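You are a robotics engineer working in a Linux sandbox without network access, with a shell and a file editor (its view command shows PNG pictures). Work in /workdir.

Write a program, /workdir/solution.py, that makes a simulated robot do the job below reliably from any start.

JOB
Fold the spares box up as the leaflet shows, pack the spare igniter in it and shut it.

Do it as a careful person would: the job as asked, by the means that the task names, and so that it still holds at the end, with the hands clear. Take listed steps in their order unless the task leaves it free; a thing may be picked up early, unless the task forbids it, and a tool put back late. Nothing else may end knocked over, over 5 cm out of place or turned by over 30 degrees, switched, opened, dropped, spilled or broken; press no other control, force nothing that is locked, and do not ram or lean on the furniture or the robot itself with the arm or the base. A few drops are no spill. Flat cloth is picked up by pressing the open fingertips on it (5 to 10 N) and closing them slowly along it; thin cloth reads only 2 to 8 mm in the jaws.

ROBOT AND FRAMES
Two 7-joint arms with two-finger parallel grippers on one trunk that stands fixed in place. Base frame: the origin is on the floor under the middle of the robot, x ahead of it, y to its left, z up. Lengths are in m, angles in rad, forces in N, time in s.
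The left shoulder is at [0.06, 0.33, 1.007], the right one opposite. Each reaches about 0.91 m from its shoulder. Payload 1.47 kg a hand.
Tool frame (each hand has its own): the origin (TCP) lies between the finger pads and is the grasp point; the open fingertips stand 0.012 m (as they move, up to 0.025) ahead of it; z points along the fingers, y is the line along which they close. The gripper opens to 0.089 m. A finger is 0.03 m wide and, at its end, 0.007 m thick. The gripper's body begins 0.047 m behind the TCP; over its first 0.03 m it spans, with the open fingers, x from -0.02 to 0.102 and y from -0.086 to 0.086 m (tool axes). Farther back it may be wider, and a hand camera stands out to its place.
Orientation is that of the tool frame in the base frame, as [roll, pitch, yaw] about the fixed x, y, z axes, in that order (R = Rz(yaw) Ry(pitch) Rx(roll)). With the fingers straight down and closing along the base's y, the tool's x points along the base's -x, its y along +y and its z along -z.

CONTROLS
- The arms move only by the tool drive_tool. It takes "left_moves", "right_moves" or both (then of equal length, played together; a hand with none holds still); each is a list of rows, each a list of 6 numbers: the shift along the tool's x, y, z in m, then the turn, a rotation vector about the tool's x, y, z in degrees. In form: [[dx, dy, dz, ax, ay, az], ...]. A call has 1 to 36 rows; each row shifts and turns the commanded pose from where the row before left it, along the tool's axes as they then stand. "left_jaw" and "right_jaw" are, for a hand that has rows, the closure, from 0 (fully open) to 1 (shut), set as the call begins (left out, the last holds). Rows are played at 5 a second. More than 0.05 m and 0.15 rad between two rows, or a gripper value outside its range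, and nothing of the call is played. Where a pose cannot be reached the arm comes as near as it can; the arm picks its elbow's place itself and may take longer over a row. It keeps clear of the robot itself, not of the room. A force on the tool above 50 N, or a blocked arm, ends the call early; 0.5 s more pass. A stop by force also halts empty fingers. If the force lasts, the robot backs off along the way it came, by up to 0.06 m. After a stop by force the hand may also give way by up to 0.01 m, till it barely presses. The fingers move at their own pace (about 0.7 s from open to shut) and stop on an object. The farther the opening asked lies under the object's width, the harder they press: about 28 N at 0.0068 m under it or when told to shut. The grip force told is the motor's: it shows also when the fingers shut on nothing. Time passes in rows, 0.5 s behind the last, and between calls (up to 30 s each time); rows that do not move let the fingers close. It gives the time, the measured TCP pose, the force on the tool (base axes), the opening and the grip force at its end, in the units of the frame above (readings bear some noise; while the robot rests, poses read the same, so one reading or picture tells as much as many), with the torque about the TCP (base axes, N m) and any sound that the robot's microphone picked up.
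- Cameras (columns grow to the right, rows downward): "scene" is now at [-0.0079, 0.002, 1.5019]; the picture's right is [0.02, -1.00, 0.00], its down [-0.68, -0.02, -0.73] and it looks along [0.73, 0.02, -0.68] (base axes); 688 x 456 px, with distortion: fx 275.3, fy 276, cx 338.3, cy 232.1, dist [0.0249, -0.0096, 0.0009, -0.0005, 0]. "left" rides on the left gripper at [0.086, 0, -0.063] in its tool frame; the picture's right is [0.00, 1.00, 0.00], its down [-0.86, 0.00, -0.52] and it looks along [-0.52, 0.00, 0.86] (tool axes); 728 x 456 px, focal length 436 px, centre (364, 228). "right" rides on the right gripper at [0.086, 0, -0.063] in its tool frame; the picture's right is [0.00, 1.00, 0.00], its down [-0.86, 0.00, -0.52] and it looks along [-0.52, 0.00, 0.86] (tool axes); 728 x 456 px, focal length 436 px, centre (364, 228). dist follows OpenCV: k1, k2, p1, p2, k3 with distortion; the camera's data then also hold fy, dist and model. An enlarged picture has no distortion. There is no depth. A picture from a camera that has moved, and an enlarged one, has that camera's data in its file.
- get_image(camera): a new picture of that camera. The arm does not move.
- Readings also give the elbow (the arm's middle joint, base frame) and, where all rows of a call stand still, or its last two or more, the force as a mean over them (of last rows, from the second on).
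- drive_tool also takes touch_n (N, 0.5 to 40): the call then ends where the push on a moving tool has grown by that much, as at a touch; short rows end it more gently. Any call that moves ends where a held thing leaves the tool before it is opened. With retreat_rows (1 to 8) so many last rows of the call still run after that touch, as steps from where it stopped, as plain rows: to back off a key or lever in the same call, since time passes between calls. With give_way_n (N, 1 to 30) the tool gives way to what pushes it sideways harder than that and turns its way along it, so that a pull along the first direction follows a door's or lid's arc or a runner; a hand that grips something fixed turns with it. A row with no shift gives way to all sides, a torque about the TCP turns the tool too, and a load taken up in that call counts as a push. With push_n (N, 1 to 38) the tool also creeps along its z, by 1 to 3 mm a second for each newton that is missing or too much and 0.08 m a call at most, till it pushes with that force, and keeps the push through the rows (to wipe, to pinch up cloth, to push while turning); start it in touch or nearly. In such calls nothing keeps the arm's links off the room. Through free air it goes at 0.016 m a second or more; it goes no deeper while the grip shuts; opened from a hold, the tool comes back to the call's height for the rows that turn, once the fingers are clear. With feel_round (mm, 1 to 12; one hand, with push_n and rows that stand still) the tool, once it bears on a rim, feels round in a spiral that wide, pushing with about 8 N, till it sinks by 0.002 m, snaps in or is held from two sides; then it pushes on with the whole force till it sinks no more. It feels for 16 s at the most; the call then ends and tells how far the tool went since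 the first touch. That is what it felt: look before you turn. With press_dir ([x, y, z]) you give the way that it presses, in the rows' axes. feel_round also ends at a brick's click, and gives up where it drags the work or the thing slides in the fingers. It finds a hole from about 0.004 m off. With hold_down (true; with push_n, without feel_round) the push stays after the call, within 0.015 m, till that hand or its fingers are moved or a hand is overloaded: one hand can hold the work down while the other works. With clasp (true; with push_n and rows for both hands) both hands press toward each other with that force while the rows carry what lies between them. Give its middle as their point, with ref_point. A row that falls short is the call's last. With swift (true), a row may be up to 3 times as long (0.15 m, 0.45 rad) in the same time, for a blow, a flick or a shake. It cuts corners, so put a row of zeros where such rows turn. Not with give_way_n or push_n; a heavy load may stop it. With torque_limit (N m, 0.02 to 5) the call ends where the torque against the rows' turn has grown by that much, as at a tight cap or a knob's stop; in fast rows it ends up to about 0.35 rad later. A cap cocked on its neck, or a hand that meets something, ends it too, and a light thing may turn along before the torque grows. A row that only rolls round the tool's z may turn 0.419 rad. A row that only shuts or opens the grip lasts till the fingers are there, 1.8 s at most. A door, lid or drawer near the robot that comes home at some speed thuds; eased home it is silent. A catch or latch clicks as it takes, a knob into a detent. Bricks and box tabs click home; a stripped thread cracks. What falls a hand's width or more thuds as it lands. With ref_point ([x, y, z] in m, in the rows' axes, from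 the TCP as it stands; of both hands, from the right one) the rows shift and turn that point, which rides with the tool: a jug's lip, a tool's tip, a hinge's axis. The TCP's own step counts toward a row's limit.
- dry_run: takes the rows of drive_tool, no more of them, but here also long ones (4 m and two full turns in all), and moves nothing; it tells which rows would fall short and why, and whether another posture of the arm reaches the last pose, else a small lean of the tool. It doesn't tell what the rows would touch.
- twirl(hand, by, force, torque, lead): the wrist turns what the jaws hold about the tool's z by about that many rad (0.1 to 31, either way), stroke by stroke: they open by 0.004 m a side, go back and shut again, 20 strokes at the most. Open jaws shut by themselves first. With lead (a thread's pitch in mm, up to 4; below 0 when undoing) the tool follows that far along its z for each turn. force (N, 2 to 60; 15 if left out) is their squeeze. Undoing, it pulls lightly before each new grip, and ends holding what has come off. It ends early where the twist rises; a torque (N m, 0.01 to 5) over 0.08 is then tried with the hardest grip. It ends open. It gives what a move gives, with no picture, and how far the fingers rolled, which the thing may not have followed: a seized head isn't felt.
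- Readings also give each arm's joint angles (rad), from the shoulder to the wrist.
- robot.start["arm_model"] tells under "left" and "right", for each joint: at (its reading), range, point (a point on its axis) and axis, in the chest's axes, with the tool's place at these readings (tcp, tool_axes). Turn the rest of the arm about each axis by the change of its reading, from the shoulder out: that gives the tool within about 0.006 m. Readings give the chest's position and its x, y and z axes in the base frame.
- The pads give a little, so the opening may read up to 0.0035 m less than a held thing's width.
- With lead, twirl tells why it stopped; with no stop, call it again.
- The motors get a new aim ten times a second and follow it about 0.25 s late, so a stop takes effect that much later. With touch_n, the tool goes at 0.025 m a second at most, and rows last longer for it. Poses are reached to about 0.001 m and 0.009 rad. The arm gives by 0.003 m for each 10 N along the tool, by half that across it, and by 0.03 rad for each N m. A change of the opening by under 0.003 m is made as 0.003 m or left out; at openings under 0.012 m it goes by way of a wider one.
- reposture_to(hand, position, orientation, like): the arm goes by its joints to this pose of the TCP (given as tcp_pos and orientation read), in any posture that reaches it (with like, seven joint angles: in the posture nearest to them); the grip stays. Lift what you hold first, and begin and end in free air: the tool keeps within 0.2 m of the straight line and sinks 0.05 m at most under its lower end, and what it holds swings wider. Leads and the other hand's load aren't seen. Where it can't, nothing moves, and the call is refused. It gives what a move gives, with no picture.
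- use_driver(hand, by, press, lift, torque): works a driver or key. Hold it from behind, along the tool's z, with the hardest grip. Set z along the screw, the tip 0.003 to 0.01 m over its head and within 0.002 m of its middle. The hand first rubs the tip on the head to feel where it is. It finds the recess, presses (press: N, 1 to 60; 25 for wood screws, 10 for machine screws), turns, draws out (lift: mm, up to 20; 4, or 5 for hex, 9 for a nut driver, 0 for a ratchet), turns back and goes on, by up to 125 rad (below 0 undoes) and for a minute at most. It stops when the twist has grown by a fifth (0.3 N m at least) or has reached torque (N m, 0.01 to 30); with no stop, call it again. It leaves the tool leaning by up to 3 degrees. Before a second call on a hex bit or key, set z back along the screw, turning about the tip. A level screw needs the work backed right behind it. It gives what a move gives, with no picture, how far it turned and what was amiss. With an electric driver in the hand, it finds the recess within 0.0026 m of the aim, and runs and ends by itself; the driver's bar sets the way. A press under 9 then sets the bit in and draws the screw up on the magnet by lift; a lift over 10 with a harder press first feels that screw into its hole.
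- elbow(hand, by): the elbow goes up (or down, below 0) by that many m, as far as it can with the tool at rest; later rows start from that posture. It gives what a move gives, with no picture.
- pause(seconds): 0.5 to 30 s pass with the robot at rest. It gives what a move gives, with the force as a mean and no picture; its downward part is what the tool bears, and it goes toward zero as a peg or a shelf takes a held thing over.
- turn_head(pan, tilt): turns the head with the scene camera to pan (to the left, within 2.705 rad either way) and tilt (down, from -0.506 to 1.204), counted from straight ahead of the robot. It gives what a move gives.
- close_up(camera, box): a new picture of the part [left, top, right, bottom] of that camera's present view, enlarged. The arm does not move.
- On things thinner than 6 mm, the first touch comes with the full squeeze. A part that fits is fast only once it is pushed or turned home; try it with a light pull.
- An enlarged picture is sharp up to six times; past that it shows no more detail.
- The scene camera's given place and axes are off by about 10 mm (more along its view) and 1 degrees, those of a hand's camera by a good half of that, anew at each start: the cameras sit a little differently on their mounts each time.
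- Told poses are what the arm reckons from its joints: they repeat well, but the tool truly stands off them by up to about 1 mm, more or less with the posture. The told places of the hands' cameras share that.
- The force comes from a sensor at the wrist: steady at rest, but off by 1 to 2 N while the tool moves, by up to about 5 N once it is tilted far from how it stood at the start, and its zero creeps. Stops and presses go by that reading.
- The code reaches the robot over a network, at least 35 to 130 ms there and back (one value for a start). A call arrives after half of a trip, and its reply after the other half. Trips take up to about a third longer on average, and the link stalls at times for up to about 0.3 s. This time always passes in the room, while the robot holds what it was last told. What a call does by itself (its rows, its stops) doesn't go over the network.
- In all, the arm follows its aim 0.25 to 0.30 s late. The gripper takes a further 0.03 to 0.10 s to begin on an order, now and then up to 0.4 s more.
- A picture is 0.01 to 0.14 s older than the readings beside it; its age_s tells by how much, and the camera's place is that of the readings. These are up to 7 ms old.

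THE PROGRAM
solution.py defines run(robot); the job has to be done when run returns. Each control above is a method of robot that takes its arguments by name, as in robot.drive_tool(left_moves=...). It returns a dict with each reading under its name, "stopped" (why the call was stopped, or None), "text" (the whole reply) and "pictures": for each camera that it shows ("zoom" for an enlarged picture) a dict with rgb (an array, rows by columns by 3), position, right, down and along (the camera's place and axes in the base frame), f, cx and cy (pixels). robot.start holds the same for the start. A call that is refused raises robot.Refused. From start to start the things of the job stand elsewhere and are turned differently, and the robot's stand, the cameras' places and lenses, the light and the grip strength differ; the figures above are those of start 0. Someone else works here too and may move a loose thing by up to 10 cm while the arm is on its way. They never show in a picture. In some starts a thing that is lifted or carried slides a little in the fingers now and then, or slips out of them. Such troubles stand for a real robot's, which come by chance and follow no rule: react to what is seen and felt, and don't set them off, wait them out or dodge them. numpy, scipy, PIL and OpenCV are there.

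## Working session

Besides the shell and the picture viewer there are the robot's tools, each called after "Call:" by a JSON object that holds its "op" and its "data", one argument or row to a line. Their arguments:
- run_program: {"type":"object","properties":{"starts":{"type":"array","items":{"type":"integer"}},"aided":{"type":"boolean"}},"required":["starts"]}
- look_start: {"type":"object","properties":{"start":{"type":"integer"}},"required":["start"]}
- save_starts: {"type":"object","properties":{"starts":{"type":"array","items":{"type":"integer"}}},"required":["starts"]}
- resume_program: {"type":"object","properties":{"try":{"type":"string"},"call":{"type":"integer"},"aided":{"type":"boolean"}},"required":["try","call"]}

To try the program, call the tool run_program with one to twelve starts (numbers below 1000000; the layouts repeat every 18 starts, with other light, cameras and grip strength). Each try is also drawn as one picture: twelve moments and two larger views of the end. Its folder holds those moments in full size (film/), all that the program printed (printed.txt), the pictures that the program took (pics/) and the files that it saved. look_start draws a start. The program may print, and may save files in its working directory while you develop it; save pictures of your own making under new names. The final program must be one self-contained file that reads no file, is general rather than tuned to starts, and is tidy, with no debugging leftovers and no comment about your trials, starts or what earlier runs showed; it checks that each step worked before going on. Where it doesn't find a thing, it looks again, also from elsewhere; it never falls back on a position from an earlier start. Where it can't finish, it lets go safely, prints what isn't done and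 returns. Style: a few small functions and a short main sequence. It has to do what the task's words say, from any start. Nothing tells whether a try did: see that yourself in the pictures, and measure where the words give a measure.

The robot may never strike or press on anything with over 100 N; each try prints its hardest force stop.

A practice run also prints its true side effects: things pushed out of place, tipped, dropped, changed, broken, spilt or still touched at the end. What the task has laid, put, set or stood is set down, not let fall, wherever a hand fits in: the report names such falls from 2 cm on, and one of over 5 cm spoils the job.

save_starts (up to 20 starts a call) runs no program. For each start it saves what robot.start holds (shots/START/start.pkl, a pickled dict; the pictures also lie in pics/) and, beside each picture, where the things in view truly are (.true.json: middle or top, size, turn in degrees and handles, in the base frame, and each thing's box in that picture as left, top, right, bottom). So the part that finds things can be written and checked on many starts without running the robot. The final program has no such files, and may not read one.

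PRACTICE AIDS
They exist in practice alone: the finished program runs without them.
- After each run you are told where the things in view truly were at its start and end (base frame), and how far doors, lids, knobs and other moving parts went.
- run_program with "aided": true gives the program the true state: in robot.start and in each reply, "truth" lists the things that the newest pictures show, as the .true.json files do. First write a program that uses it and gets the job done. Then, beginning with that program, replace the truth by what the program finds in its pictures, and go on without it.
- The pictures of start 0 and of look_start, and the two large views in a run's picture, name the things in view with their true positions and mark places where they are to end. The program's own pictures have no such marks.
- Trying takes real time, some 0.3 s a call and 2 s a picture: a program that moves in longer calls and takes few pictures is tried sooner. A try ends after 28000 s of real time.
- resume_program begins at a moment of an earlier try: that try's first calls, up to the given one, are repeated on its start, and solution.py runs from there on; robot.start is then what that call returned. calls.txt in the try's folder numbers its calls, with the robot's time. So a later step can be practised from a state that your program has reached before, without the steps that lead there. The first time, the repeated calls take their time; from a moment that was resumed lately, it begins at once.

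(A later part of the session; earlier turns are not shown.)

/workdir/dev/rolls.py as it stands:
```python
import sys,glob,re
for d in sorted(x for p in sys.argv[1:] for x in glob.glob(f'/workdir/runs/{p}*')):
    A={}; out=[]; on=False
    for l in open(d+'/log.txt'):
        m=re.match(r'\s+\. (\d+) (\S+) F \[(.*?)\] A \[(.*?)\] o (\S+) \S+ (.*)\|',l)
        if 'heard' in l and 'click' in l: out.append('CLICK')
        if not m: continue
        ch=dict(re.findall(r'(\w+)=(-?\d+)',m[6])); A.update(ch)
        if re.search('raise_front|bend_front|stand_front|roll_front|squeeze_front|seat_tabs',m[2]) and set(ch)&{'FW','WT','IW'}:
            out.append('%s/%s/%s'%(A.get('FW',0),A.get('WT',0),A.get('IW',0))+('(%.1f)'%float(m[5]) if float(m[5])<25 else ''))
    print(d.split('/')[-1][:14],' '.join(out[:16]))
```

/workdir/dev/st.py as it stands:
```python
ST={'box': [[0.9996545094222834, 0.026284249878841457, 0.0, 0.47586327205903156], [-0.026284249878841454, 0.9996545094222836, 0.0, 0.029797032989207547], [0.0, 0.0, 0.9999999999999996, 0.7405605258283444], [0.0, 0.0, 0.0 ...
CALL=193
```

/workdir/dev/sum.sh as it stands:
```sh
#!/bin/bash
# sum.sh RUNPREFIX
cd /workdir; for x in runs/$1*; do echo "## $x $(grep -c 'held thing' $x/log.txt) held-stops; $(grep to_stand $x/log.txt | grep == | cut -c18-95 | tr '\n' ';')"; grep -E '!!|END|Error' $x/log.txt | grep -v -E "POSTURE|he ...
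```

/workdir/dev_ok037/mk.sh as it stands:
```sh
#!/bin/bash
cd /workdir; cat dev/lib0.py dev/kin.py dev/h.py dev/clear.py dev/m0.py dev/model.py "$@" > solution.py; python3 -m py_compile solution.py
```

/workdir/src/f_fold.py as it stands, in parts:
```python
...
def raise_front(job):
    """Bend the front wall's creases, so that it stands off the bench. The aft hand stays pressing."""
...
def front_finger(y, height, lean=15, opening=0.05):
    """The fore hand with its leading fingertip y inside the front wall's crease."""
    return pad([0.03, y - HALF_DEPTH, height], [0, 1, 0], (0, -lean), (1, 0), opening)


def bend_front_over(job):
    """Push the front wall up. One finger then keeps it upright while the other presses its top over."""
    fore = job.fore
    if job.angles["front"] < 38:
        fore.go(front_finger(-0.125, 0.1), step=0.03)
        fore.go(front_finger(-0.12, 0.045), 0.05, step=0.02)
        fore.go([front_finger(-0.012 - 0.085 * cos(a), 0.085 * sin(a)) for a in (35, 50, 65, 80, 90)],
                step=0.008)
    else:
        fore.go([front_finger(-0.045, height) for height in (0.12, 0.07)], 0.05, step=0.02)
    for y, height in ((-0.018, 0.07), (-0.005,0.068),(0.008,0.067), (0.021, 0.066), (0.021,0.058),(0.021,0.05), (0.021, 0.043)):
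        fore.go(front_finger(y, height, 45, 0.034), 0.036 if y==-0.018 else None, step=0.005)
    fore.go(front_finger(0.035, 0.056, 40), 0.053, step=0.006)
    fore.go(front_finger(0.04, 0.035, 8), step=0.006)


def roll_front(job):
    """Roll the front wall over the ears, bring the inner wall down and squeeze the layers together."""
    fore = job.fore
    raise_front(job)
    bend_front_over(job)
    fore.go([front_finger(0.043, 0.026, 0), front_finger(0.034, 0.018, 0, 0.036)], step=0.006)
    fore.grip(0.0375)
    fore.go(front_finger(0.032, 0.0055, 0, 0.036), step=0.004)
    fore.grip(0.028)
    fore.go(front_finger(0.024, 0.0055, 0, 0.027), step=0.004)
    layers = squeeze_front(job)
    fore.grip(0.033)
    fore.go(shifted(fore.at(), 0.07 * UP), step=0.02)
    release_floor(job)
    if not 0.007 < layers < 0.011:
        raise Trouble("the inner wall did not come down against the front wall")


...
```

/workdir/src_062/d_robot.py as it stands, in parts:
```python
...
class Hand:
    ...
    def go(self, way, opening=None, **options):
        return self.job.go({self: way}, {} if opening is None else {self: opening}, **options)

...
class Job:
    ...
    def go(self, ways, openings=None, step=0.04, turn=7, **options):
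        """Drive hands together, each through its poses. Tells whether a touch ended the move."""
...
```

```bash
cd /workdir && cut -d'|' -f1 $(ls -d runs/* | tail -1)/log.txt | grep -E "=|!!|fit|bend_front" | cut -c1-140 | head -40
```

```text
    . 196 arrive:639 F [0.4 0.3 0. ] A [ 0.2 -0.2 -0.1] o 88.7 0.0 rbe=87 lbe=86 rfe=86 lfe=86 RS=85 LS=83 
  !!POSTURE 196 arrive:639 aft [-1.3  0.9  1.5  2.4 -0.4  0.6  0.4]
   fit q 0.96 
    . 212 pry_up:953 F [ 0.  -4.7  3.3] A [-1.2  4.3 22.4] o 89.1 0.0 WT=49 IW=17 
    . 213 pry_up:954 F [ 0.2  0.5 -0.1] A [-1.4  4.  22.5] o 88.7 0.0 WT=21 IW=4 
    . 214 raise_front:1038 F [-1.2 -2.2  1.2] A [-0.8  3.5 22.4] o 88.7 0.0 FW=45 WT=49 IW=14 
    . 215 raise_front:1038 F [ 1.1 -1.5  1.2] A [-1.2  3.5 22.3] o 88.7 0.0 FW=54 WT=47 
    . 216 raise_front:1039 F [ 0.4  0.5 -0.2] A [-0.7  3.4 22.2] o 88.7 0.0 FW=24 WT=25 IW=5 
    . 217 bend_front_over:1066 F [-0.1  0.2 -0.2] A [-0.9  3.8 22.7] o 88.7 0.0  
    . 218 bend_front_over:1067 F [-0.1 -0.1 -0.2] A [-0.8  3.1 22.2] o 47.1 0.0  
    . 219 bend_front_over:1068 F [-0.5 -1.1  0.1] A [-0.7  2.8 22.5] o 47.1 0.0 FW=65 WT=38 IW=9 
    . 220 bend_front_over:1073 F [-0.  -1.9  1.5] A [-0.9  3.8 22.3] o 34.0 0.0 FW=60 WT=40 
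    . 221 bend_front_over:1073 F [ 1.  -2.1  3.5] A [-0.7  2.8 22.2] o 34.4 0.0 FW=69 WT=45 IW=11 
    . 222 bend_front_over:1073 F [-0.4 -1.4  3.7] A [-0.4  2.8 22.2] o 34.4 0.0 rfe=88 lfe=88 FW=80 
    . 223 bend_front_over:1073 F [-0.2 -1.7  2.5] A [-0.6  2.6 21.9] o 34.4 0.0 rfe=95 lfe=95 FW=91 WT=43 
    . 224 bend_front_over:1073 F [1.  0.6 6.6] A [-0.4  2.8 21.9] o 35.2 0.0 WT=54 IW=13 
    . 225 bend_front_over:1073 F [1.2 0.8 6.1] A [-0.6  2.5 21.8] o 35.2 0.0 rfe=93 lfe=93 LS=86 FW=86 WT=75 IW=16 
    . 226 bend_front_over:1073 F [1.1 0.9 5.6] A [-0.3  2.6 22.1] o 35.2 0.0 rfe=89 lfe=89 RS=89 LS=90 WT=92 
    . 227 bend_front_over:1074 F [-0.4 -0.3  1.5] A [-0.1  2.2 21.6] o 50.3 0.0 LS=88 FW=90 WT=73 IW=8 
    . 228 bend_front_over:1075 F [0.1 0.1 2.5] A [-0.3  2.3 22.3] o 50.0 0.0 LS=90 WT=96 IW=14 
    . 229 roll_front:1083 F [-0.9  1.   4.3] A [-0.5  2.3 22. ] o 50.7 0.0 WT=98 IW=29 
  !!STOP 230 grip<roll_front:1084 stopped in row 1 (right hand): the held thing left the tool; the commanded pose is now the measured one
    . 230 grip<roll_front:1084 F [-0.1  0.6  1.3] A [-0.5  1.1  2.9] o 36.5 0.0 IW=39 
    . 232 roll_front:1085 F [0.3 0.5 5.4] A [-1.5  3.1 24.3] o 35.9 0.0 IW=49 
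    . 233 grip<roll_front:1086 F [-0.3 -3.3  6.1] A [-1.6  3.4 24.3] o 27.9 0.0 IW=57 
    . 235 grip<squeeze_front:1045 F [ 1.3 -3.5  5.5] A [-1.3  3.2 24.2] o 23.2 0.0 WT=90 IW=72 
    . 236 grip<squeeze_front:1045 F [ 0.2 -4.8  6. ] A [-1.3  3.3 24.3] o 20.7 0.0 WT=83 IW=82 
    . 237 shift<bear:496 F [-0.1 -4.9  5.7] A [ 1.   0.8 21.7] o 20.3 0.0 IW=84 
    . 238 shift<bear:496 F [-2.7 -7.7  3.2] A [ 1.3 -0.5 21.3] o 12.3 0.0 LS=88 WT=69 IW=107 
    . 239 shift<bear:496 F [ 3.9 -3.5 -2.3] A [ 0.8  1.2 22.4] o 9.1 0.0 WT=71 IW=109 
    . 244 grip<roll_front:1089 F [0.3 0.3 0.1] A [ 0.7  1.3 22.4] o 31.2 0.0 WT=75 IW=103 
    . 246 release_floor:959 F [ 0.3  0.2 -0.2] A [ 0.3 -0.1 -0.5] o 31.2 0.0 WT=77 
   fit q 0.97 {'front': 89, 'top': 90, 'inner': 90}
== roll_front() call 248 t 538 err [-1.6 -0.6  0.8] 0.1 [475.4  30.4 740.6] q
   fit q 0.98 
    . 252 shift<touch:487 F [0.2 0.2 0.2] A [ 0.2  0.  -0.5] o 0.0 0.0 WT=80 IW=99 
  !! 253 shift<bear:496 heard: click, click
    . 256 shift<bear:496 F [-3.2 -0.9 13.7] A [ 0.2  0.  -0.3] o 0.0 0.0 rfe=91 lfe=91 
    . 258 shift<bear:496 F [-3.2 -1.8 21.3] A [-0.2  0.2 -0.6] o 0.0 0.0 WT=82 IW=97 
    . 259 shift<bear:496 F [-2.4 -2.3 22.8] A [ 0.1 -0.1 -0.3] o 0.0 0.0 WT=84 IW=95 
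```

```bash
cd /workdir && python3 - <<'E'
p='src/f_fold.py'; s=open(p).read()
a=s.index('    for y, height in ((-0.018, 0.07)'); b=s.index("    fore.go([front_finger(0.043, 0.026, 0), front")
new='''    fore.go([front_finger(y, height, 45, 0.034) for y, height in ((-0.018, 0.07), (0.021, 0.066))], 0.036,
            step=0.005)
    fore.go(front_finger(0.021, 0.043, 45, 0.034), step=0.004)
    fore.go([front_finger(0.035, 0.056, 40), front_finger(0.04, 0.035, 8)], 0.053, step=0.006)


def roll_front(job):
    """Roll the front wall over the ears, bring the inner wall down and squeeze the layers together."""
    fore = job.fore
    raise_front(job)
    bend_front_over(job)
'''
open(p,'w').write(s[:a]+new+s[b:])
E
dev/mk.sh dev
```

```text
1459 solution.py
```

Call:
{"op": "run_program", "data": {
  "starts": [2045,2007,2008,2034,2016,2017,2018,2019],
  "aided": true
}}

```text
start 2045: the program ran to its end; ended at 819 s after 366 calls; force stops 0; side effects: none; picture: runs/072_start2045/film.png
truly, at the start (base frame, m): spares box middle [0.449, 0.187, 0.741], turned 171.0 degrees; spare igniter middle [0.648, -0.221, 0.756], turned -129.0 degrees; spares box inside top [0.449, 0.185, 0.743], turned 171.0 degrees; spares box wall top middle [0.468, 0.304, 0.741], turned to -0.0 degrees (shut 90.0, open 0.0); spares box inner wall middle [0.473, 0.33, 0.741], turned to -0.0 degrees (shut 90.0, open 0.0); spares box front wall middle [0.464, 0.277, 0.741], turned to -0.0 degrees (shut 90.0, open 0.0); spares box right front ear middle [0.355, 0.296, 0.741], turned to -0.0 degrees (shut 90.0, open 0.0); spares box right side middle [0.34, 0.205, 0.741], turned to -0.0 degrees (shut 90.0, open 0.0); spares box left front ear middle [0.573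, 0.26, 0.741], turned to -0.0 degrees (shut 90.0, open 0.0); spares box left lid wing middle [0.519, -0.006, 0.741], turned to 0.0 degrees (shut 90.0, open 0.0); spares box lid flap middle [0.408, -0.067, 0.741], turned to 0.0 degrees (shut 90.0, open 0.0); spares box left side middle [0.558, 0.169, 0.741], turned to -0.0 degrees (shut 90.0, open 0.0); spares box back wall middle [0.434, 0.097, 0.741], turned to -0.0 degrees (shut 90.0, open 0.0); spares box right back ear middle [0.326, 0.116, 0.741], turned to 0.0 degrees (shut 90.0, open 0.0); spares box lid middle [0.421, 0.013, 0.741], turned to -0.0 degrees (shut 90.0, open 0.0); spares box left back ear middle [0.544, 0.08, 0.741], turned to 0.0 degrees (shut 90.0, open 0.0)
truly, at the end (base frame, m): spares box middle [0.422, -0.09, 0.741], turned 180.0 degrees; spare igniter middle [0.424, -0.091, 0.759], turned 180.0 degrees; spares box back wall middle [0.422, -0.157, 0.766], turned to 87.3 degrees (shut 90.0, open 0.0); spares box lid middle [0.422, -0.097, 0.79], turned to 92.4 degrees (shut 90.0, open 0.0); spares box right lid wing middle [0.341, -0.094, 0.772], turned to 92.5 degrees (shut 90.0, open 0.0)
truly, parts that move: spares box wall top turns from 90 (shut) to 0 (open) degrees: -0 at the start, -0.1 to 98.3 on the way, 87 at the end; spares box inner wall turns from 90 (shut) to 0 (open) degrees: -0 at the start, -0 to 107.8 on the way, 92.1 at the end; spares box front wall turns from 90 (shut) to 0 (open) degrees: -0 at the start, -0 to 91.1 on the way, 89.4 at the end; spares box right front ear turns from 90 (shut) to 0 (open) degrees: -0 at the start, -9.6 to 143.6 on the way, 89.6 at the end; spares box right side turns from 90 (shut) to 0 (open) degrees: -0 at the start, -0 to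 139.1 on the way, 89.2 at the end; spares box left front ear turns from 90 (shut) to 0 (open) degrees: -0 at the start, -14.2 to 142.9 on the way, 89.6 at the end; spares box left lid wing turns from 90 (shut) to 0 (open) degrees: 0 at the start, 0 to 154.6 on the way, 91.7 at the end; spares box lid flap turns from 90 (shut) to 0 (open) degrees: 0 at the start, -0.1 to 103.3 on the way, 87.1 at the end

start 2007: the program ran to its end; ended at 773 s after 344 calls; force stops 0; side effects: none; picture: runs/072_start2007/film.png
truly, at the start (base frame, m): spares box middle [0.553, -0.073, 0.741], turned 172.0 degrees; spare igniter middle [0.783, -0.293, 0.756], turned -72.0 degrees; spares box inside top [0.553, -0.075, 0.743], turned 172.0 degrees; spares box lid flap middle [0.519, -0.328, 0.741], turned to 0.0 degrees (shut 90.0, open 0.0); spares box right front ear middle [0.455, 0.033, 0.741], turned to -0.0 degrees (shut 90.0, open 0.0); spares box lid middle [0.53, -0.248, 0.741], turned to -0.0 degrees (shut 90.0, open 0.0); spares box inner wall middle [0.572, 0.07, 0.741], turned to 0.0 degrees (shut 90.0, open 0.0); spares box wall top middle [0.568, 0.044, 0.741], turned to -0.0 degrees (shut 90.0, open 0.0); spares box left lid wing middle [0.628, -0.264, 0.741], turned to 0.0 degrees (shut 90.0, open 0.0); spares box right lid wing middle [0.43, -0.238, 0.741], turned to 0.0 degrees (shut 90.0, open 0.0); spares box front wall middle [0.565, 0.017, 0.741], turned to -0.0 degrees (shut 90.0, open 0.0); spares box right side middle [0.443, -0.059, 0.741], turned to -0.0 degrees (shut 90.0, open 0.0); spares box back wall middle [0.541, -0.163, 0.741], turned to -0.0 degrees (shut 90.0, open 0.0); spares box left back ear middle [0.651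, -0.177, 0.741], turned to 0.0 degrees (shut 90.0, open 0.0); spares box right back ear middle [0.432, -0.148, 0.741], turned to 0.0 degrees (shut 90.0, open 0.0); spares box left front ear middle [0.675, 0.004, 0.741], turned to -0.0 degrees (shut 90.0, open 0.0)
truly, at the end (base frame, m): spares box middle [0.527, 0.037, 0.741], turned 179.0 degrees; spare igniter middle [0.53, 0.035, 0.759], turned -1.0 degrees
truly, parts that move: spares box lid flap turns from 90 (shut) to 0 (open) degrees: 0 at the start, 0 to 99.7 on the way, 86.8 at the end; spares box right front ear turns from 90 (shut) to 0 (open) degrees: -0 at the start, -14.9 to 147.4 on the way, 89.6 at the end; spares box lid turns from 90 (shut) to 0 (open) degrees: -0 at the start, -0.4 to 92.8 on the way, 92.8 at the end; spares box inner wall turns from 90 (shut) to 0 (open) degrees: 0 at the start, 0 to 108.2 on the way, 90.7 at the end; spares box wall top turns from 90 (shut) to 0 (open) degrees: -0 at the start, -0.1 to 98.3 on the way, 88.5 at the end; spares box left lid wing turns from 90 (shut) to 0 (open) degrees: 0 at the start, 0 to 152.8 on the way, 90.3 at the end; spares box right lid wing turns from 90 (shut) to 0 (open) degrees: 0 at the start, 0 to 152.7 on the way, 90.2 at the end; spares box front wall turns from 90 (shut) to 0 (open) degrees: -0 at the start, -0 to 90.7 on the way, 89.4 at the end

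start 2008: the program ran to its end; ended at 793 s after 359 calls; force stops 0; side effects: none; picture: runs/072_start2008/film.png
truly, at the start (base frame, m): spares box middle [0.597, 0.236, 0.741], turned -177.0 degrees; spare igniter middle [0.487, -0.064, 0.756], turned 72.0 degrees; spares box inside top [0.597, 0.234, 0.743], turned -177.0 degrees; spares box right front ear middle [0.482, 0.323, 0.741], turned to -0.0 degrees (shut 90.0, open 0.0); spares box front wall middle [0.593, 0.326, 0.741], turned to -0.0 degrees (shut 90.0, open 0.0); spares box wall top middle [0.591, 0.354, 0.741], turned to -0.0 degrees (shut 90.0, open 0.0); spares box inner wall middle [0.59, 0.381, 0.741], turned to 0.0 degrees (shut 90.0, open 0.0); spares box right side middle [0.486, 0.23, 0.741], turned to 0.0 degrees (shut 90.0, open 0.0); spares box left front ear middle [0.703, 0.333, 0.741], turned to -0.0 degrees (shut 90.0, open 0.0); spares box right back ear middle [0.491, 0.14, 0.741], turned to 0.0 degrees (shut 90.0, open 0.0); spares box back wall middle [0.601, 0.145, 0.741], turned to -0.0 degrees (shut 90.0, open 0.0); spares box left side middle [0.707, 0.241, 0.741], turned to 0.0 degrees (shut 90.0, open 0.0); spares box right lid wing middle [0.505, 0.052, 0.741], turned to 0.0 degrees (shut 90.0, open 0.0); spares box lid flap middle [0.609, -0.021, 0.741], turned to 0.0 degrees (shut 90.0, open 0.0); leaflet middle [0.832, 0.249, 0.873], turned -92.0 degrees; spares box left back ear middle [0.711, 0.151, 0.741], turned to 0.0 degrees (shut 90.0, open 0.0)
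truly, at the end (base frame, m): spares box middle [0.425, -0.009, 0.741], turned -179.0 degrees; spare igniter middle [0.415, -0.008, 0.759], turned -179.0 degrees; scrap tray middle [0.62, -0.7, 0.757], turned -90.0 degrees
truly, parts that move: spares box right front ear turns from 90 (shut) to 0 (open) degrees: -0 at the start, -13 to 142.3 on the way, 89.6 at the end; spares box front wall turns from 90 (shut) to 0 (open) degrees: -0 at the start, -0.1 to 91.2 on the way, 89.4 at the end; spares box wall top turns from 90 (shut) to 0 (open) degrees: -0 at the start, -0.1 to 97.1 on the way, 84.2 at the end; spares box inner wall turns from 90 (shut) to 0 (open) degrees: 0 at the start, 0 to 109.8 on the way, 94.9 at the end; spares box right side turns from 90 (shut) to 0 (open) degrees: 0 at the start, 0 to 140.8 on the way, 89.3 at the end; spares box left front ear turns from 90 (shut) to 0 (open) degrees: -0 at the start, -10.5 to 144.1 on the way, 89.6 at the end; spares box right back ear turns from 90 (shut) to 0 (open) degrees: 0 at the start, -13 to 145.8 on the way, 89.5 at the end; spares box back wall turns from 90 (shut) to 0 (open) degrees: -0 at the start, -0.1 to 90.5 on the way, 87.4 at the end

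start 2034: the program ran to its end; ended at 814 s after 365 calls; force stops 0; side effects: none; picture: runs/072_start2034/film.png
truly, at the start (base frame, m): spares box middle [0.573, 0.169, 0.741], turned 28.0 degrees; spare igniter middle [0.673, -0.118, 0.756], turned 15.0 degrees; spares box inside top [0.573, 0.17, 0.743], turned 28.0 degrees; spares box left back ear middle [0.434, 0.198, 0.741], turned to 0.0 degrees (shut 90.0, open 0.0); spares box left lid wing middle [0.402, 0.281, 0.741], turned to 0.0 degrees (shut 90.0, open 0.0); spares box left front ear middle [0.518, 0.036, 0.741], turned to -0.0 degrees (shut 90.0, open 0.0); spares box left side middle [0.475, 0.118, 0.741], turned to 0.0 degrees (shut 90.0, open 0.0); spares box back wall middle [0.531, 0.249, 0.741], turned to -0.0 degrees (shut 90.0, open 0.0); spares box lid middle [0.492, 0.325, 0.741], turned to -0.0 degrees (shut 90.0, open 0.0); spares box lid flap middle [0.454, 0.397, 0.741], turned to 0.0 degrees (shut 90.0, open 0.0); spares box inner wall middle [0.641, 0.04, 0.741], turned to 0.0 degrees (shut 90.0, open 0.0); spares box right lid wing middle [0.579, 0.374, 0.741], turned to 0.0 degrees (shut 90.0, open 0.0); spares box wall top middle [0.628, 0.064, 0.741], turned to -0.0 degrees (shut 90.0, open 0.0); spares box right back ear middle [0.63, 0.3, 0.741], turned to 0.0 degrees (shut 90.0, open 0.0); spares box front wall middle [0.615, 0.088, 0.741], turned to -0.0 degrees (shut 90.0, open 0.0); spares box right side middle [0.672, 0.22, 0.741], turned to 0.0 degrees (shut 90.0, open 0.0)
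truly, at the end (base frame, m): spares box middle [0.482, 0.029, 0.741], turned -2.0 degrees
truly, parts that move: spares box left back ear turns from 90 (shut) to 0 (open) degrees: 0 at the start, -20.8 to 145.1 on the way, 89.4 at the end; spares box left lid wing turns from 90 (shut) to 0 (open) degrees: 0 at the start, 0 to 152 on the way, 89.9 at the end; spares box left front ear turns from 90 (shut) to 0 (open) degrees: -0 at the start, -20.8 to 143.9 on the way, 89.6 at the end; spares box left side turns from 90 (shut) to 0 (open) degrees: 0 at the start, 0 to 143.5 on the way, 89.2 at the end; spares box back wall turns from 90 (shut) to 0 (open) degrees: -0 at the start, -0.1 to 90.5 on the way, 87.3 at the end; spares box lid turns from 90 (shut) to 0 (open) degrees: -0 at the start, -0.3 to 92.6 on the way, 92.6 at the end; spares box lid flap turns from 90 (shut) to 0 (open) degrees: 0 at the start, 0 to 103.9 on the way, 87 at the end; spares box inner wall turns from 90 (shut) to 0 (open) degrees: 0 at the start, 0 to 109.3 on the way, 91.7 at the end

start 2016: the program ran to its end; ended at 805 s after 361 calls; force stops 0; side effects: none; picture: runs/072_start2016/film.png
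truly, at the start (base frame, m): spares box middle [0.573, 0.169, 0.741], turned 28.0 degrees; spare igniter middle [0.673, -0.118, 0.756], turned 15.0 degrees; spares box inside top [0.573, 0.17, 0.743], turned 28.0 degrees; scrap tray middle [0.67, -0.75, 0.757], turned -90.0 degrees; spares box left lid wing middle [0.402, 0.281, 0.741], turned to 0.0 degrees (shut 90.0, open 0.0); spares box left back ear middle [0.434, 0.198, 0.741], turned to 0.0 degrees (shut 90.0, open 0.0); spares box lid middle [0.492, 0.325, 0.741], turned to -0.0 degrees (shut 90.0, open 0.0); spares box back wall middle [0.531, 0.249, 0.741], turned to -0.0 degrees (shut 90.0, open 0.0); spares box lid flap middle [0.454, 0.397, 0.741], turned to 0.0 degrees (shut 90.0, open 0.0); spares box left side middle [0.475, 0.118, 0.741], turned to 0.0 degrees (shut 90.0, open 0.0); spares box right lid wing middle [0.579, 0.374, 0.741], turned to 0.0 degrees (shut 90.0, open 0.0); spares box right back ear middle [0.63, 0.3, 0.741], turned to 0.0 degrees (shut 90.0, open 0.0); spares box left front ear middle [0.518, 0.036, 0.741], turned to -0.0 degrees (shut 90.0, open 0.0); spares box front wall middle [0.615, 0.088, 0.741], turned to -0.0 degrees (shut 90.0, open 0.0); spares box right side middle [0.672, 0.22, 0.741], turned to 0.0 degrees (shut 90.0, open 0.0)
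truly, at the end (base frame, m): spares box middle [0.485, 0.027, 0.741], turned 1.0 degrees; spares box inside top [0.485, 0.029, 0.743], turned 1.0 degrees
truly, parts that move: spares box left lid wing turns from 90 (shut) to 0 (open) degrees: 0 at the start, 0 to 154.9 on the way, 91.7 at the end; spares box left back ear turns from 90 (shut) to 0 (open) degrees: 0 at the start, -12.8 to 145.5 on the way, 89.4 at the end; spares box lid turns from 90 (shut) to 0 (open) degrees: -0 at the start, -0.2 to 92.8 on the way, 92.8 at the end; spares box back wall turns from 90 (shut) to 0 (open) degrees: -0 at the start, -0.1 to 90.5 on the way, 87.4 at the end; spares box lid flap turns from 90 (shut) to 0 (open) degrees: 0 at the start, -1.3 to 101 on the way, 86.8 at the end; spares box left side turns from 90 (shut) to 0 (open) degrees: 0 at the start, 0 to 140.7 on the way, 89.2 at the end; spares box right lid wing turns from 90 (shut) to 0 (open) degrees: 0 at the start, 0 to 154.2 on the way, 91.4 at the end; spares box right back ear turns from 90 (shut) to 0 (open) degrees: 0 at the start, -17.7 to 146.3 on the way, 89.4 at the end

start 2017: the program ran to its end; ended at 833 s after 386 calls; force stops 0; side effects: none; picture: runs/072_start2017/film.png
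truly, at the start (base frame, m): spares box middle [0.529, 0.178, 0.741], turned 47.0 degrees; spare igniter middle [0.689, -0.119, 0.756], turned 58.0 degrees; spares box inside top [0.527, 0.179, 0.743], turned 47.0 degrees; spares box back wall middle [0.462, 0.24, 0.741], turned to -0.0 degrees (shut 90.0, open 0.0); spares box lid middle [0.4, 0.298, 0.741], turned to -0.0 degrees (shut 90.0, open 0.0); spares box left back ear middle [0.387, 0.159, 0.741], turned to 0.0 degrees (shut 90.0, open 0.0); spares box left lid wing middle [0.33, 0.227, 0.741], turned to 0.0 degrees (shut 90.0, open 0.0); spares box right lid wing middle [0.466, 0.373, 0.741], turned to 0.0 degrees (shut 90.0, open 0.0); spares box right back ear middle [0.538, 0.32, 0.741], turned to 0.0 degrees (shut 90.0, open 0.0); spares box lid flap middle [0.341, 0.354, 0.741], turned to 0.0 degrees (shut 90.0, open 0.0); spares box left side middle [0.453, 0.097, 0.741], turned to 0.0 degrees (shut 90.0, open 0.0); spares box right side middle [0.604, 0.258, 0.741], turned to -0.0 degrees (shut 90.0, open 0.0); spares box left front ear middle [0.52, 0.034, 0.741], turned to -0.0 degrees (shut 90.0, open 0.0); spares box front wall middle [0.595, 0.116, 0.741], turned to -0.0 degrees (shut 90.0, open 0.0); spares box wall top middle [0.615, 0.097, 0.741], turned to -0.0 degrees (shut 90.0, open 0.0); spares box right front ear middle [0.672, 0.195, 0.741], turned to -0.0 degrees (shut 90.0, open 0.0)
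truly, at the end (base frame, m): spares box middle [0.427, 0.03, 0.741], turned -2.0 degrees; spares box left back ear middle [0.369, 0.095, 0.766], turned to 89.4 degrees (shut 90.0, open 0.0)
truly, parts that move: spares box back wall turns from 90 (shut) to 0 (open) degrees: -0 at the start, -0.1 to 90.5 on the way, 87.4 at the end; spares box lid turns from 90 (shut) to 0 (open) degrees: -0 at the start, -0.2 to 92.7 on the way, 92.7 at the end; spares box left back ear turns from 90 (shut) to 0 (open) degrees: 0 at the start, -10.6 to 142.4 on the way, 89.4 at the end; spares box left lid wing turns from 90 (shut) to 0 (open) degrees: 0 at the start, 0 to 156.5 on the way, 92.5 at the end; spares box right lid wing turns from 90 (shut) to 0 (open) degrees: 0 at the start, 0 to 151.9 on the way, 90 at the end; spares box right back ear turns from 90 (shut) to 0 (open) degrees: 0 at the start, -13.9 to 145.4 on the way, 89.4 at the end; spares box lid flap turns from 90 (shut) to 0 (open) degrees: 0 at the start, -0.1 to 104 on the way, 86.9 at the end; spares box left side turns from 90 (shut) to 0 (open) degrees: 0 at the start, 0 to 139.6 on the way, 89.2 at the end

start 2018: the program ran to its end; ended at 680 s after 333 calls; force stops 0; side effects: none; picture: runs/072_start2018/film.png
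truly, at the start (base frame, m): spares box middle [0.428, -0.006, 0.741], turned -55.0 degrees; spare igniter middle [0.444, -0.241, 0.756], turned -78.0 degrees; spares box inside top [0.43, -0.005, 0.743], turned -55.0 degrees; spares box left lid wing middle [0.518, 0.178, 0.741], turned to 0.0 degrees (shut 90.0, open 0.0); spares box lid middle [0.573, 0.094, 0.741], turned to -0.0 degrees (shut 90.0, open 0.0); spares box left back ear middle [0.439, 0.136, 0.741], turned to 0.0 degrees (shut 90.0, open 0.0); spares box lid flap middle [0.639, 0.141, 0.741], turned to 0.0 degrees (shut 90.0, open 0.0); spares box back wall middle [0.503, 0.046, 0.741], turned to -0.0 degrees (shut 90.0, open 0.0); leaflet middle [0.788, 0.102, 0.873], turned -93.0 degrees; spares box right lid wing middle [0.632, 0.014, 0.741], turned to 0.0 degrees (shut 90.0, open 0.0); spares box left side middle [0.365, 0.085, 0.741], turned to 0.0 degrees (shut 90.0, open 0.0); spares box right front ear middle [0.415, -0.15, 0.741], turned to -0.0 degrees (shut 90.0, open 0.0); spares box right back ear middle [0.565, -0.045, 0.741], turned to 0.0 degrees (shut 90.0, open 0.0); spares box right side middle [0.491, -0.097, 0.741], turned to 0.0 degrees (shut 90.0, open 0.0); spares box wall top middle [0.331, -0.073, 0.741], turned to -0.0 degrees (shut 90.0, open 0.0); spares box inner wall middle [0.309, -0.089, 0.741], turned to -0.0 degrees (shut 90.0, open 0.0)
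truly, at the end (base frame, m): spares box middle [0.374, 0.034, 0.741], turned 0.0 degrees; spare igniter middle [0.44, -0.271, 0.756], turned -180.0 degrees; spares box inside top [0.374, 0.035, 0.743], turned 0.0 degrees; spares box lid flap middle [0.376, 0.291, 0.742], turned to -0.0 degrees (shut 90.0, open 0.0); spares box lid middle [0.376, 0.21, 0.742], turned to 0.0 degrees (shut 90.0, open 0.0); spares box left lid wing middle [0.276, 0.213, 0.742], turned to 0.1 degrees (shut 90.0, open 0.0); spares box right lid wing middle [0.476, 0.212, 0.742], turned to 0.0 degrees (shut 90.0, open 0.0); spares box back wall middle [0.375, 0.124, 0.741], turned to -0.0 degrees (shut 90.0, open 0.0); spares box left back ear middle [0.312, 0.099, 0.769], turned to 85.6 degrees (shut 90.0, open 0.0)
truly, parts that move: spares box left lid wing turns from 90 (shut) to 0 (open) degrees: 0 at the start, 0 to 0.1 on the way, 0.1 at the end; spares box lid turns from 90 (shut) to 0 (open) degrees: -0 at the start, -0.2 to 0.1 on the way, 0 at the end; spares box left back ear turns from 90 (shut) to 0 (open) degrees: 0 at the start, -8.6 to 144.3 on the way, 85.6 at the end; spares box lid flap turns from 90 (shut) to 0 (open) degrees: 0 at the start, 0 to 0 on the way, -0 at the end; spares box back wall turns from 90 (shut) to 0 (open) degrees: -0 at the start, -0.1 to 0.2 on the way, -0 at the end; spares box right lid wing turns from 90 (shut) to 0 (open) degrees: 0 at the start, 0 to 0.1 on the way, 0 at the end; spares box left side turns from 90 (shut) to 0 (open) degrees: 0 at the start, 0 to 138.7 on the way, 82.9 at the end; spares box right front ear turns from 90 (shut) to 0 (open) degrees: -0 at the start, -14.5 to 146.4 on the way, 87 at the end
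Stopped because not standing as it should: front. Not done: roll the front wall over the ears; seat the tabs in their slots; fold the back wall up; fold the wings and the flap in; pack the igniter; shut the lid.

start 2019: the program ran to its end; ended at 711 s after 352 calls; force stops 0; side effects: none; picture: runs/072_start2019/film.png
truly, at the start (base frame, m): spares box middle [0.478, 0.163, 0.741], turned -164.0 degrees; spare igniter middle [0.663, -0.305, 0.756], turned -169.0 degrees; spares box inside top [0.478, 0.162, 0.743], turned -164.0 degrees; spares box right side middle [0.372, 0.132, 0.741], turned to 0.0 degrees (shut 90.0, open 0.0); spares box back wall middle [0.503, 0.076, 0.741], turned to -0.0 degrees (shut 90.0, open 0.0); spares box front wall middle [0.453, 0.251, 0.741], turned to -0.0 degrees (shut 90.0, open 0.0); spares box right back ear middle [0.397, 0.046, 0.741], turned to 0.0 degrees (shut 90.0, open 0.0); spares box right front ear middle [0.346, 0.221, 0.741], turned to -0.0 degrees (shut 90.0, open 0.0); spares box wall top middle [0.445, 0.277, 0.741], turned to -0.0 degrees (shut 90.0, open 0.0); spares box left side middle [0.584, 0.194, 0.741], turned to 0.0 degrees (shut 90.0, open 0.0); spares box inner wall middle [0.437, 0.303, 0.741], turned to 0.0 degrees (shut 90.0, open 0.0); spares box left back ear middle [0.609, 0.108, 0.741], turned to 0.0 degrees (shut 90.0, open 0.0); spares box lid middle [0.527, -0.006, 0.741], turned to -0.0 degrees (shut 90.0, open 0.0); spares box left front ear middle [0.558, 0.283, 0.741], turned to -0.0 degrees (shut 90.0, open 0.0); spares box right lid wing middle [0.432, -0.037, 0.741], turned to 0.0 degrees (shut 90.0, open 0.0); scrap tray middle [0.62, -0.9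, 0.757], turned -90.0 degrees
truly, at the end (base frame, m): spares box middle [0.423, -0.028, 0.741], turned 177.0 degrees; spare igniter middle [0.613, 0.381, 0.756], turned -180.0 degrees; spares box inside top [0.422, -0.029, 0.743], turned 177.0 degrees; spares box lid flap middle [0.41, -0.285, 0.742], turned to -0.0 degrees (shut 90.0, open 0.0); spares box lid middle [0.414, -0.204, 0.742], turned to -0.0 degrees (shut 90.0, open 0.0); spares box right lid wing middle [0.314, -0.202, 0.742], turned to 0.0 degrees (shut 90.0, open 0.0); spares box left lid wing middle [0.513, -0.211, 0.742], turned to 0.1 degrees (shut 90.0, open 0.0); spares box back wall middle [0.418, -0.118, 0.742], turned to 0.0 degrees (shut 90.0, open 0.0)
truly, parts that move: spares box right side turns from 90 (shut) to 0 (open) degrees: 0 at the start, 0 to 140.6 on the way, 84.2 at the end; spares box back wall turns from 90 (shut) to 0 (open) degrees: -0 at the start, -0.2 to 2 on the way, 0 at the end; spares box front wall turns from 90 (shut) to 0 (open) degrees: -0 at the start, -0 to 91.7 on the way, 51.4 at the end; spares box right back ear turns from 90 (shut) to 0 (open) degrees: 0 at the start, -12.7 to 144.8 on the way, 85.8 at the end; spares box right front ear turns from 90 (shut) to 0 (open) degrees: -0 at the start, -12.7 to 143.4 on the way, 85.4 at the end; spares box wall top turns from 90 (shut) to 0 (open) degrees: -0 at the start, -0.1 to 60.2 on the way, 34 at the end; spares box left side turns from 90 (shut) to 0 (open) degrees: 0 at the start, 0 to 142.6 on the way, 85.4 at the end; spares box inner wall turns from 90 (shut) to 0 (open) degrees: 0 at the start, 0 to 122.8 on the way, 71.4 at the end
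Stopped because not standing as it should: front. Not done: roll the front wall over the ears; seat the tabs in their slots; fold the back wall up; fold the wings and the flap in; pack the igniter; shut the lid.
```

```bash
cd /workdir; dev/sum.sh 072; python3 dev/rolls.py 072
```

```text
## runs/072_start2007 2 held-stops; call 82 t 158 err [-0.7 -0.9 -0.5] -0.2 [530.3  37.1 740.3] q;
END 344 
## runs/072_start2008 1 held-stops; call 98 t 178 err [-0.1  3.  -0.6] -0.1 [432.9  -9.  740.2] q;
END 359 
## runs/072_start2016 1 held-stops; call 95 t 176 err [ 1.8 -1.6 -0.3] 0.5 [484.8  31.4 740.5] q;
END 361 
## runs/072_start2017 1 held-stops; call 129 t 224 err [-1.4  0.6 -0.6] -0.4 [434.6  29.6 740.2] q;
END 386 
## runs/072_start2018 1 held-stops; call 113 t 215 err [-0.6  1.3 -0.8] 0.5 [382.4  30.3 740. ] q;
  !!TROUBLE 330 carry_out not standing as it should: front
END 333 
Stopped because not standing as it should: front. Not done: roll the front wall over the ears; seat the tabs in their slots; fold the back wall up; fold the wings and the flap in; pack the igniter; shut the lid.
## runs/072_start2019 4 held-stops; call 113 t 217 err [-1.  -0.8  0.1] -0.6 [429.  -30.8 740.9] q;
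  !!TROUBLE 349 carry_out not standing as it should: front
END 352 
Stopped because not standing as it should: front. Not done: roll the front wall over the ears; seat the tabs in their slots; fold the back wall up; fold the wings and the flap in; pack the igniter; shut the lid.
## runs/072_start2034 2 held-stops; call 99 t 183 err [-0.6  0.2 -0.2] -0.0 [481.4  30.2 740.6] q;
END 365 
## runs/072_start2045 1 held-stops; call 110 t 202 err [-0.8  0.3 -0.6] 0.2 [431.2 -92.7 740.2] q;
  !!NEAR 308 leaflet 14 left ['fold_wings_and_flap', 'fold_wing', 'go']
END 366 
072_start2007 48/49/13 54/49/13 23/25/4 65/39/8 91/43/10 88/88/13 90/96/13 90/98/29 90/98/37 90/98/43 90/98/50 90/98/58 90/90/72(23.2) 90/87/76(22.3) 90/76/103 CLICK
072_start2008 47/50/10 55/50/10 24/25/1 68/39/6 91/47/6 91/62/36 91/64/52 91/79/54 91/88/51 91/95/49 91/97/52 89/97/60 89/81/85(20.9) 89/79/88(20.0) 89/73/106 CLICK
072_start2016 45/50/13 52/50/13 23/26/4 64/41/9 91/44/9 88/92/14 90/96/14 90/98/29 90/98/36 90/98/42 90/98/45 90/98/54 90/98/56 90/95/65(24.0) 90/76/103 CLICK
072_start2017 44/51/13 52/51/13 23/26/4 64/41/9 91/45/9 87/96/13 90/96/13 90/98/30 90/98/38 90/98/45 90/98/50 90/98/59 90/80/86(20.4) 90/80/88(19.9) 90/76/103 CLICK
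072_start2018 50/16/44 57/16/44 25/5/22 71/10/32 91/16/39 91/48/45 91/56/56 88/62/65 91/62/86 91/64/90 91/64/96 89/64/96 89/64/116(9.1) 89/57/109 52/36/69 87/36/69
072_start2019 56/18/29 66/16/26 30/8/14 74/13/21 92/22/28 92/55/34 92/53/61 90/53/78 90/53/87 90/55/92 88/53/92 88/50/103 88/50/105 91/58/121(9.2) 89/50/113 52/34/70
072_start2034 47/48/13 55/48/13 24/24/4 65/39/9 91/44/9 89/91/13 89/96/13 89/98/28 89/98/38 89/98/48 89/98/52 89/96/60 89/77/91(19.2) 89/71/109(9.5) 89/75/104 CLICK
072_start2045 46/48/13 54/48/13 23/24/4 66/38/8 91/44/8 91/89/15 91/95/15 91/98/27 91/98/38 91/98/45 91/98/48 91/98/58 89/85/78(22.1) 89/83/82(21.2) 89/76/103 CLICK
```

```bash
cd /workdir; ls; ls src dev; wc -l src/*.py; cat dev/mk.sh dev/st.sh dev/sum.sh; cat dev/rolls.py
```

```text
__pycache__
dev
dev_ok037
pics
runs
shots
solution.py
src
src_038
src_039
src_044
src_046
src_050
src_058
src_062
start0
dev:
clear.py
drags.py
e1.py
e2.py
e3.py
e4.py
h.py
harness.py
kin.py
lg.sh
lib0.py
m0.py
mk.sh
model.py
mont.py
off.py
rolls.py
s1.py
s2.py
s3.py
s4.py
s5.py
s6.py
st.py
st.sh
sum.sh
t1.py
t10.py
t11.py
t12.py
t13.py
t14.py
t15.py
t16.py
t17.py
t18.py
t19.py
t2.py
t20.py
t3.py
t4.py
t5.py
t6.py
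t7.py
t8.py
t9.py
top.py
x.py

src:
a_base.py
b_vision.py
c_plan.py
d_robot.py
e_setup.py
f_fold.py
g_main.py
  159 src/a_base.py
  229 src/b_vision.py
   45 src/c_plan.py
  257 src/d_robot.py
  225 src/e_setup.py
  348 src/f_fold.py
   79 src/g_main.py
 1342 total
#!/bin/bash
# mk.sh final | dev [extra.py]
cd /workdir; if [ "$1" = final ]; then cat src/[a-g]_*.py > solution.py; else shift; cat src/[a-g]_*.py dev/harness.py "$@" > solution.py; fi; python3 -m py_compile solution.py; wc -l solution.py
#!/bin/bash
# st.sh run call -> dev/st.py with the last state at or before call
cd /workdir; python3 - "$1" "$2" <<'PY'
import ast,sys
S=[ast.literal_eval(l) for l in open(f'runs/{sys.argv[1]}/states.txt')]
s=[x for x in S if x[0]<=int(sys.argv[2])][-1]; print(s[:2]); open('dev/st.py','w').write('ST=%r\nCALL=%s\n'%(s[2],sys.argv[2]))
PY
#!/bin/bash
# sum.sh RUNPREFIX
cd /workdir; for x in runs/$1*; do echo "## $x $(grep -c 'held thing' $x/log.txt) held-stops; $(grep to_stand $x/log.txt | grep == | cut -c18-95 | tr '\n' ';')"; grep -E '!!|END|Error' $x/log.txt | grep -v -E "POSTURE|held thing|click${2}" | cut -c1-${W:-150} | head -${H:-14}; grep -v '^$' $x/printed.txt | tail -3; done
import sys,glob,re
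for d in sorted(x for p in sys.argv[1:] for x in glob.glob(f'/workdir/runs/{p}*')):
    A={}; out=[]; on=False
    for l in open(d+'/log.txt'):
        m=re.match(r'\s+\. (\d+) (\S+) F \[(.*?)\] A \[(.*?)\] o (\S+) \S+ (.*)\|',l)
        if 'heard' in l and 'click' in l: out.append('CLICK')
        if not m: continue
        ch=dict(re.findall(r'(\w+)=(-?\d+)',m[6])); A.update(ch)
        if re.search('raise_front|bend_front|stand_front|roll_front|squeeze_front|seat_tabs',m[2]) and set(ch)&{'FW','WT','IW'}:
            out.append('%s/%s/%s'%(A.get('FW',0),A.get('WT',0),A.get('IW',0))+('(%.1f)'%float(m[5]) if float(m[5])<25 else ''))
    print(d.split('/')[-1][:14],' '.join(out[:16]))
```

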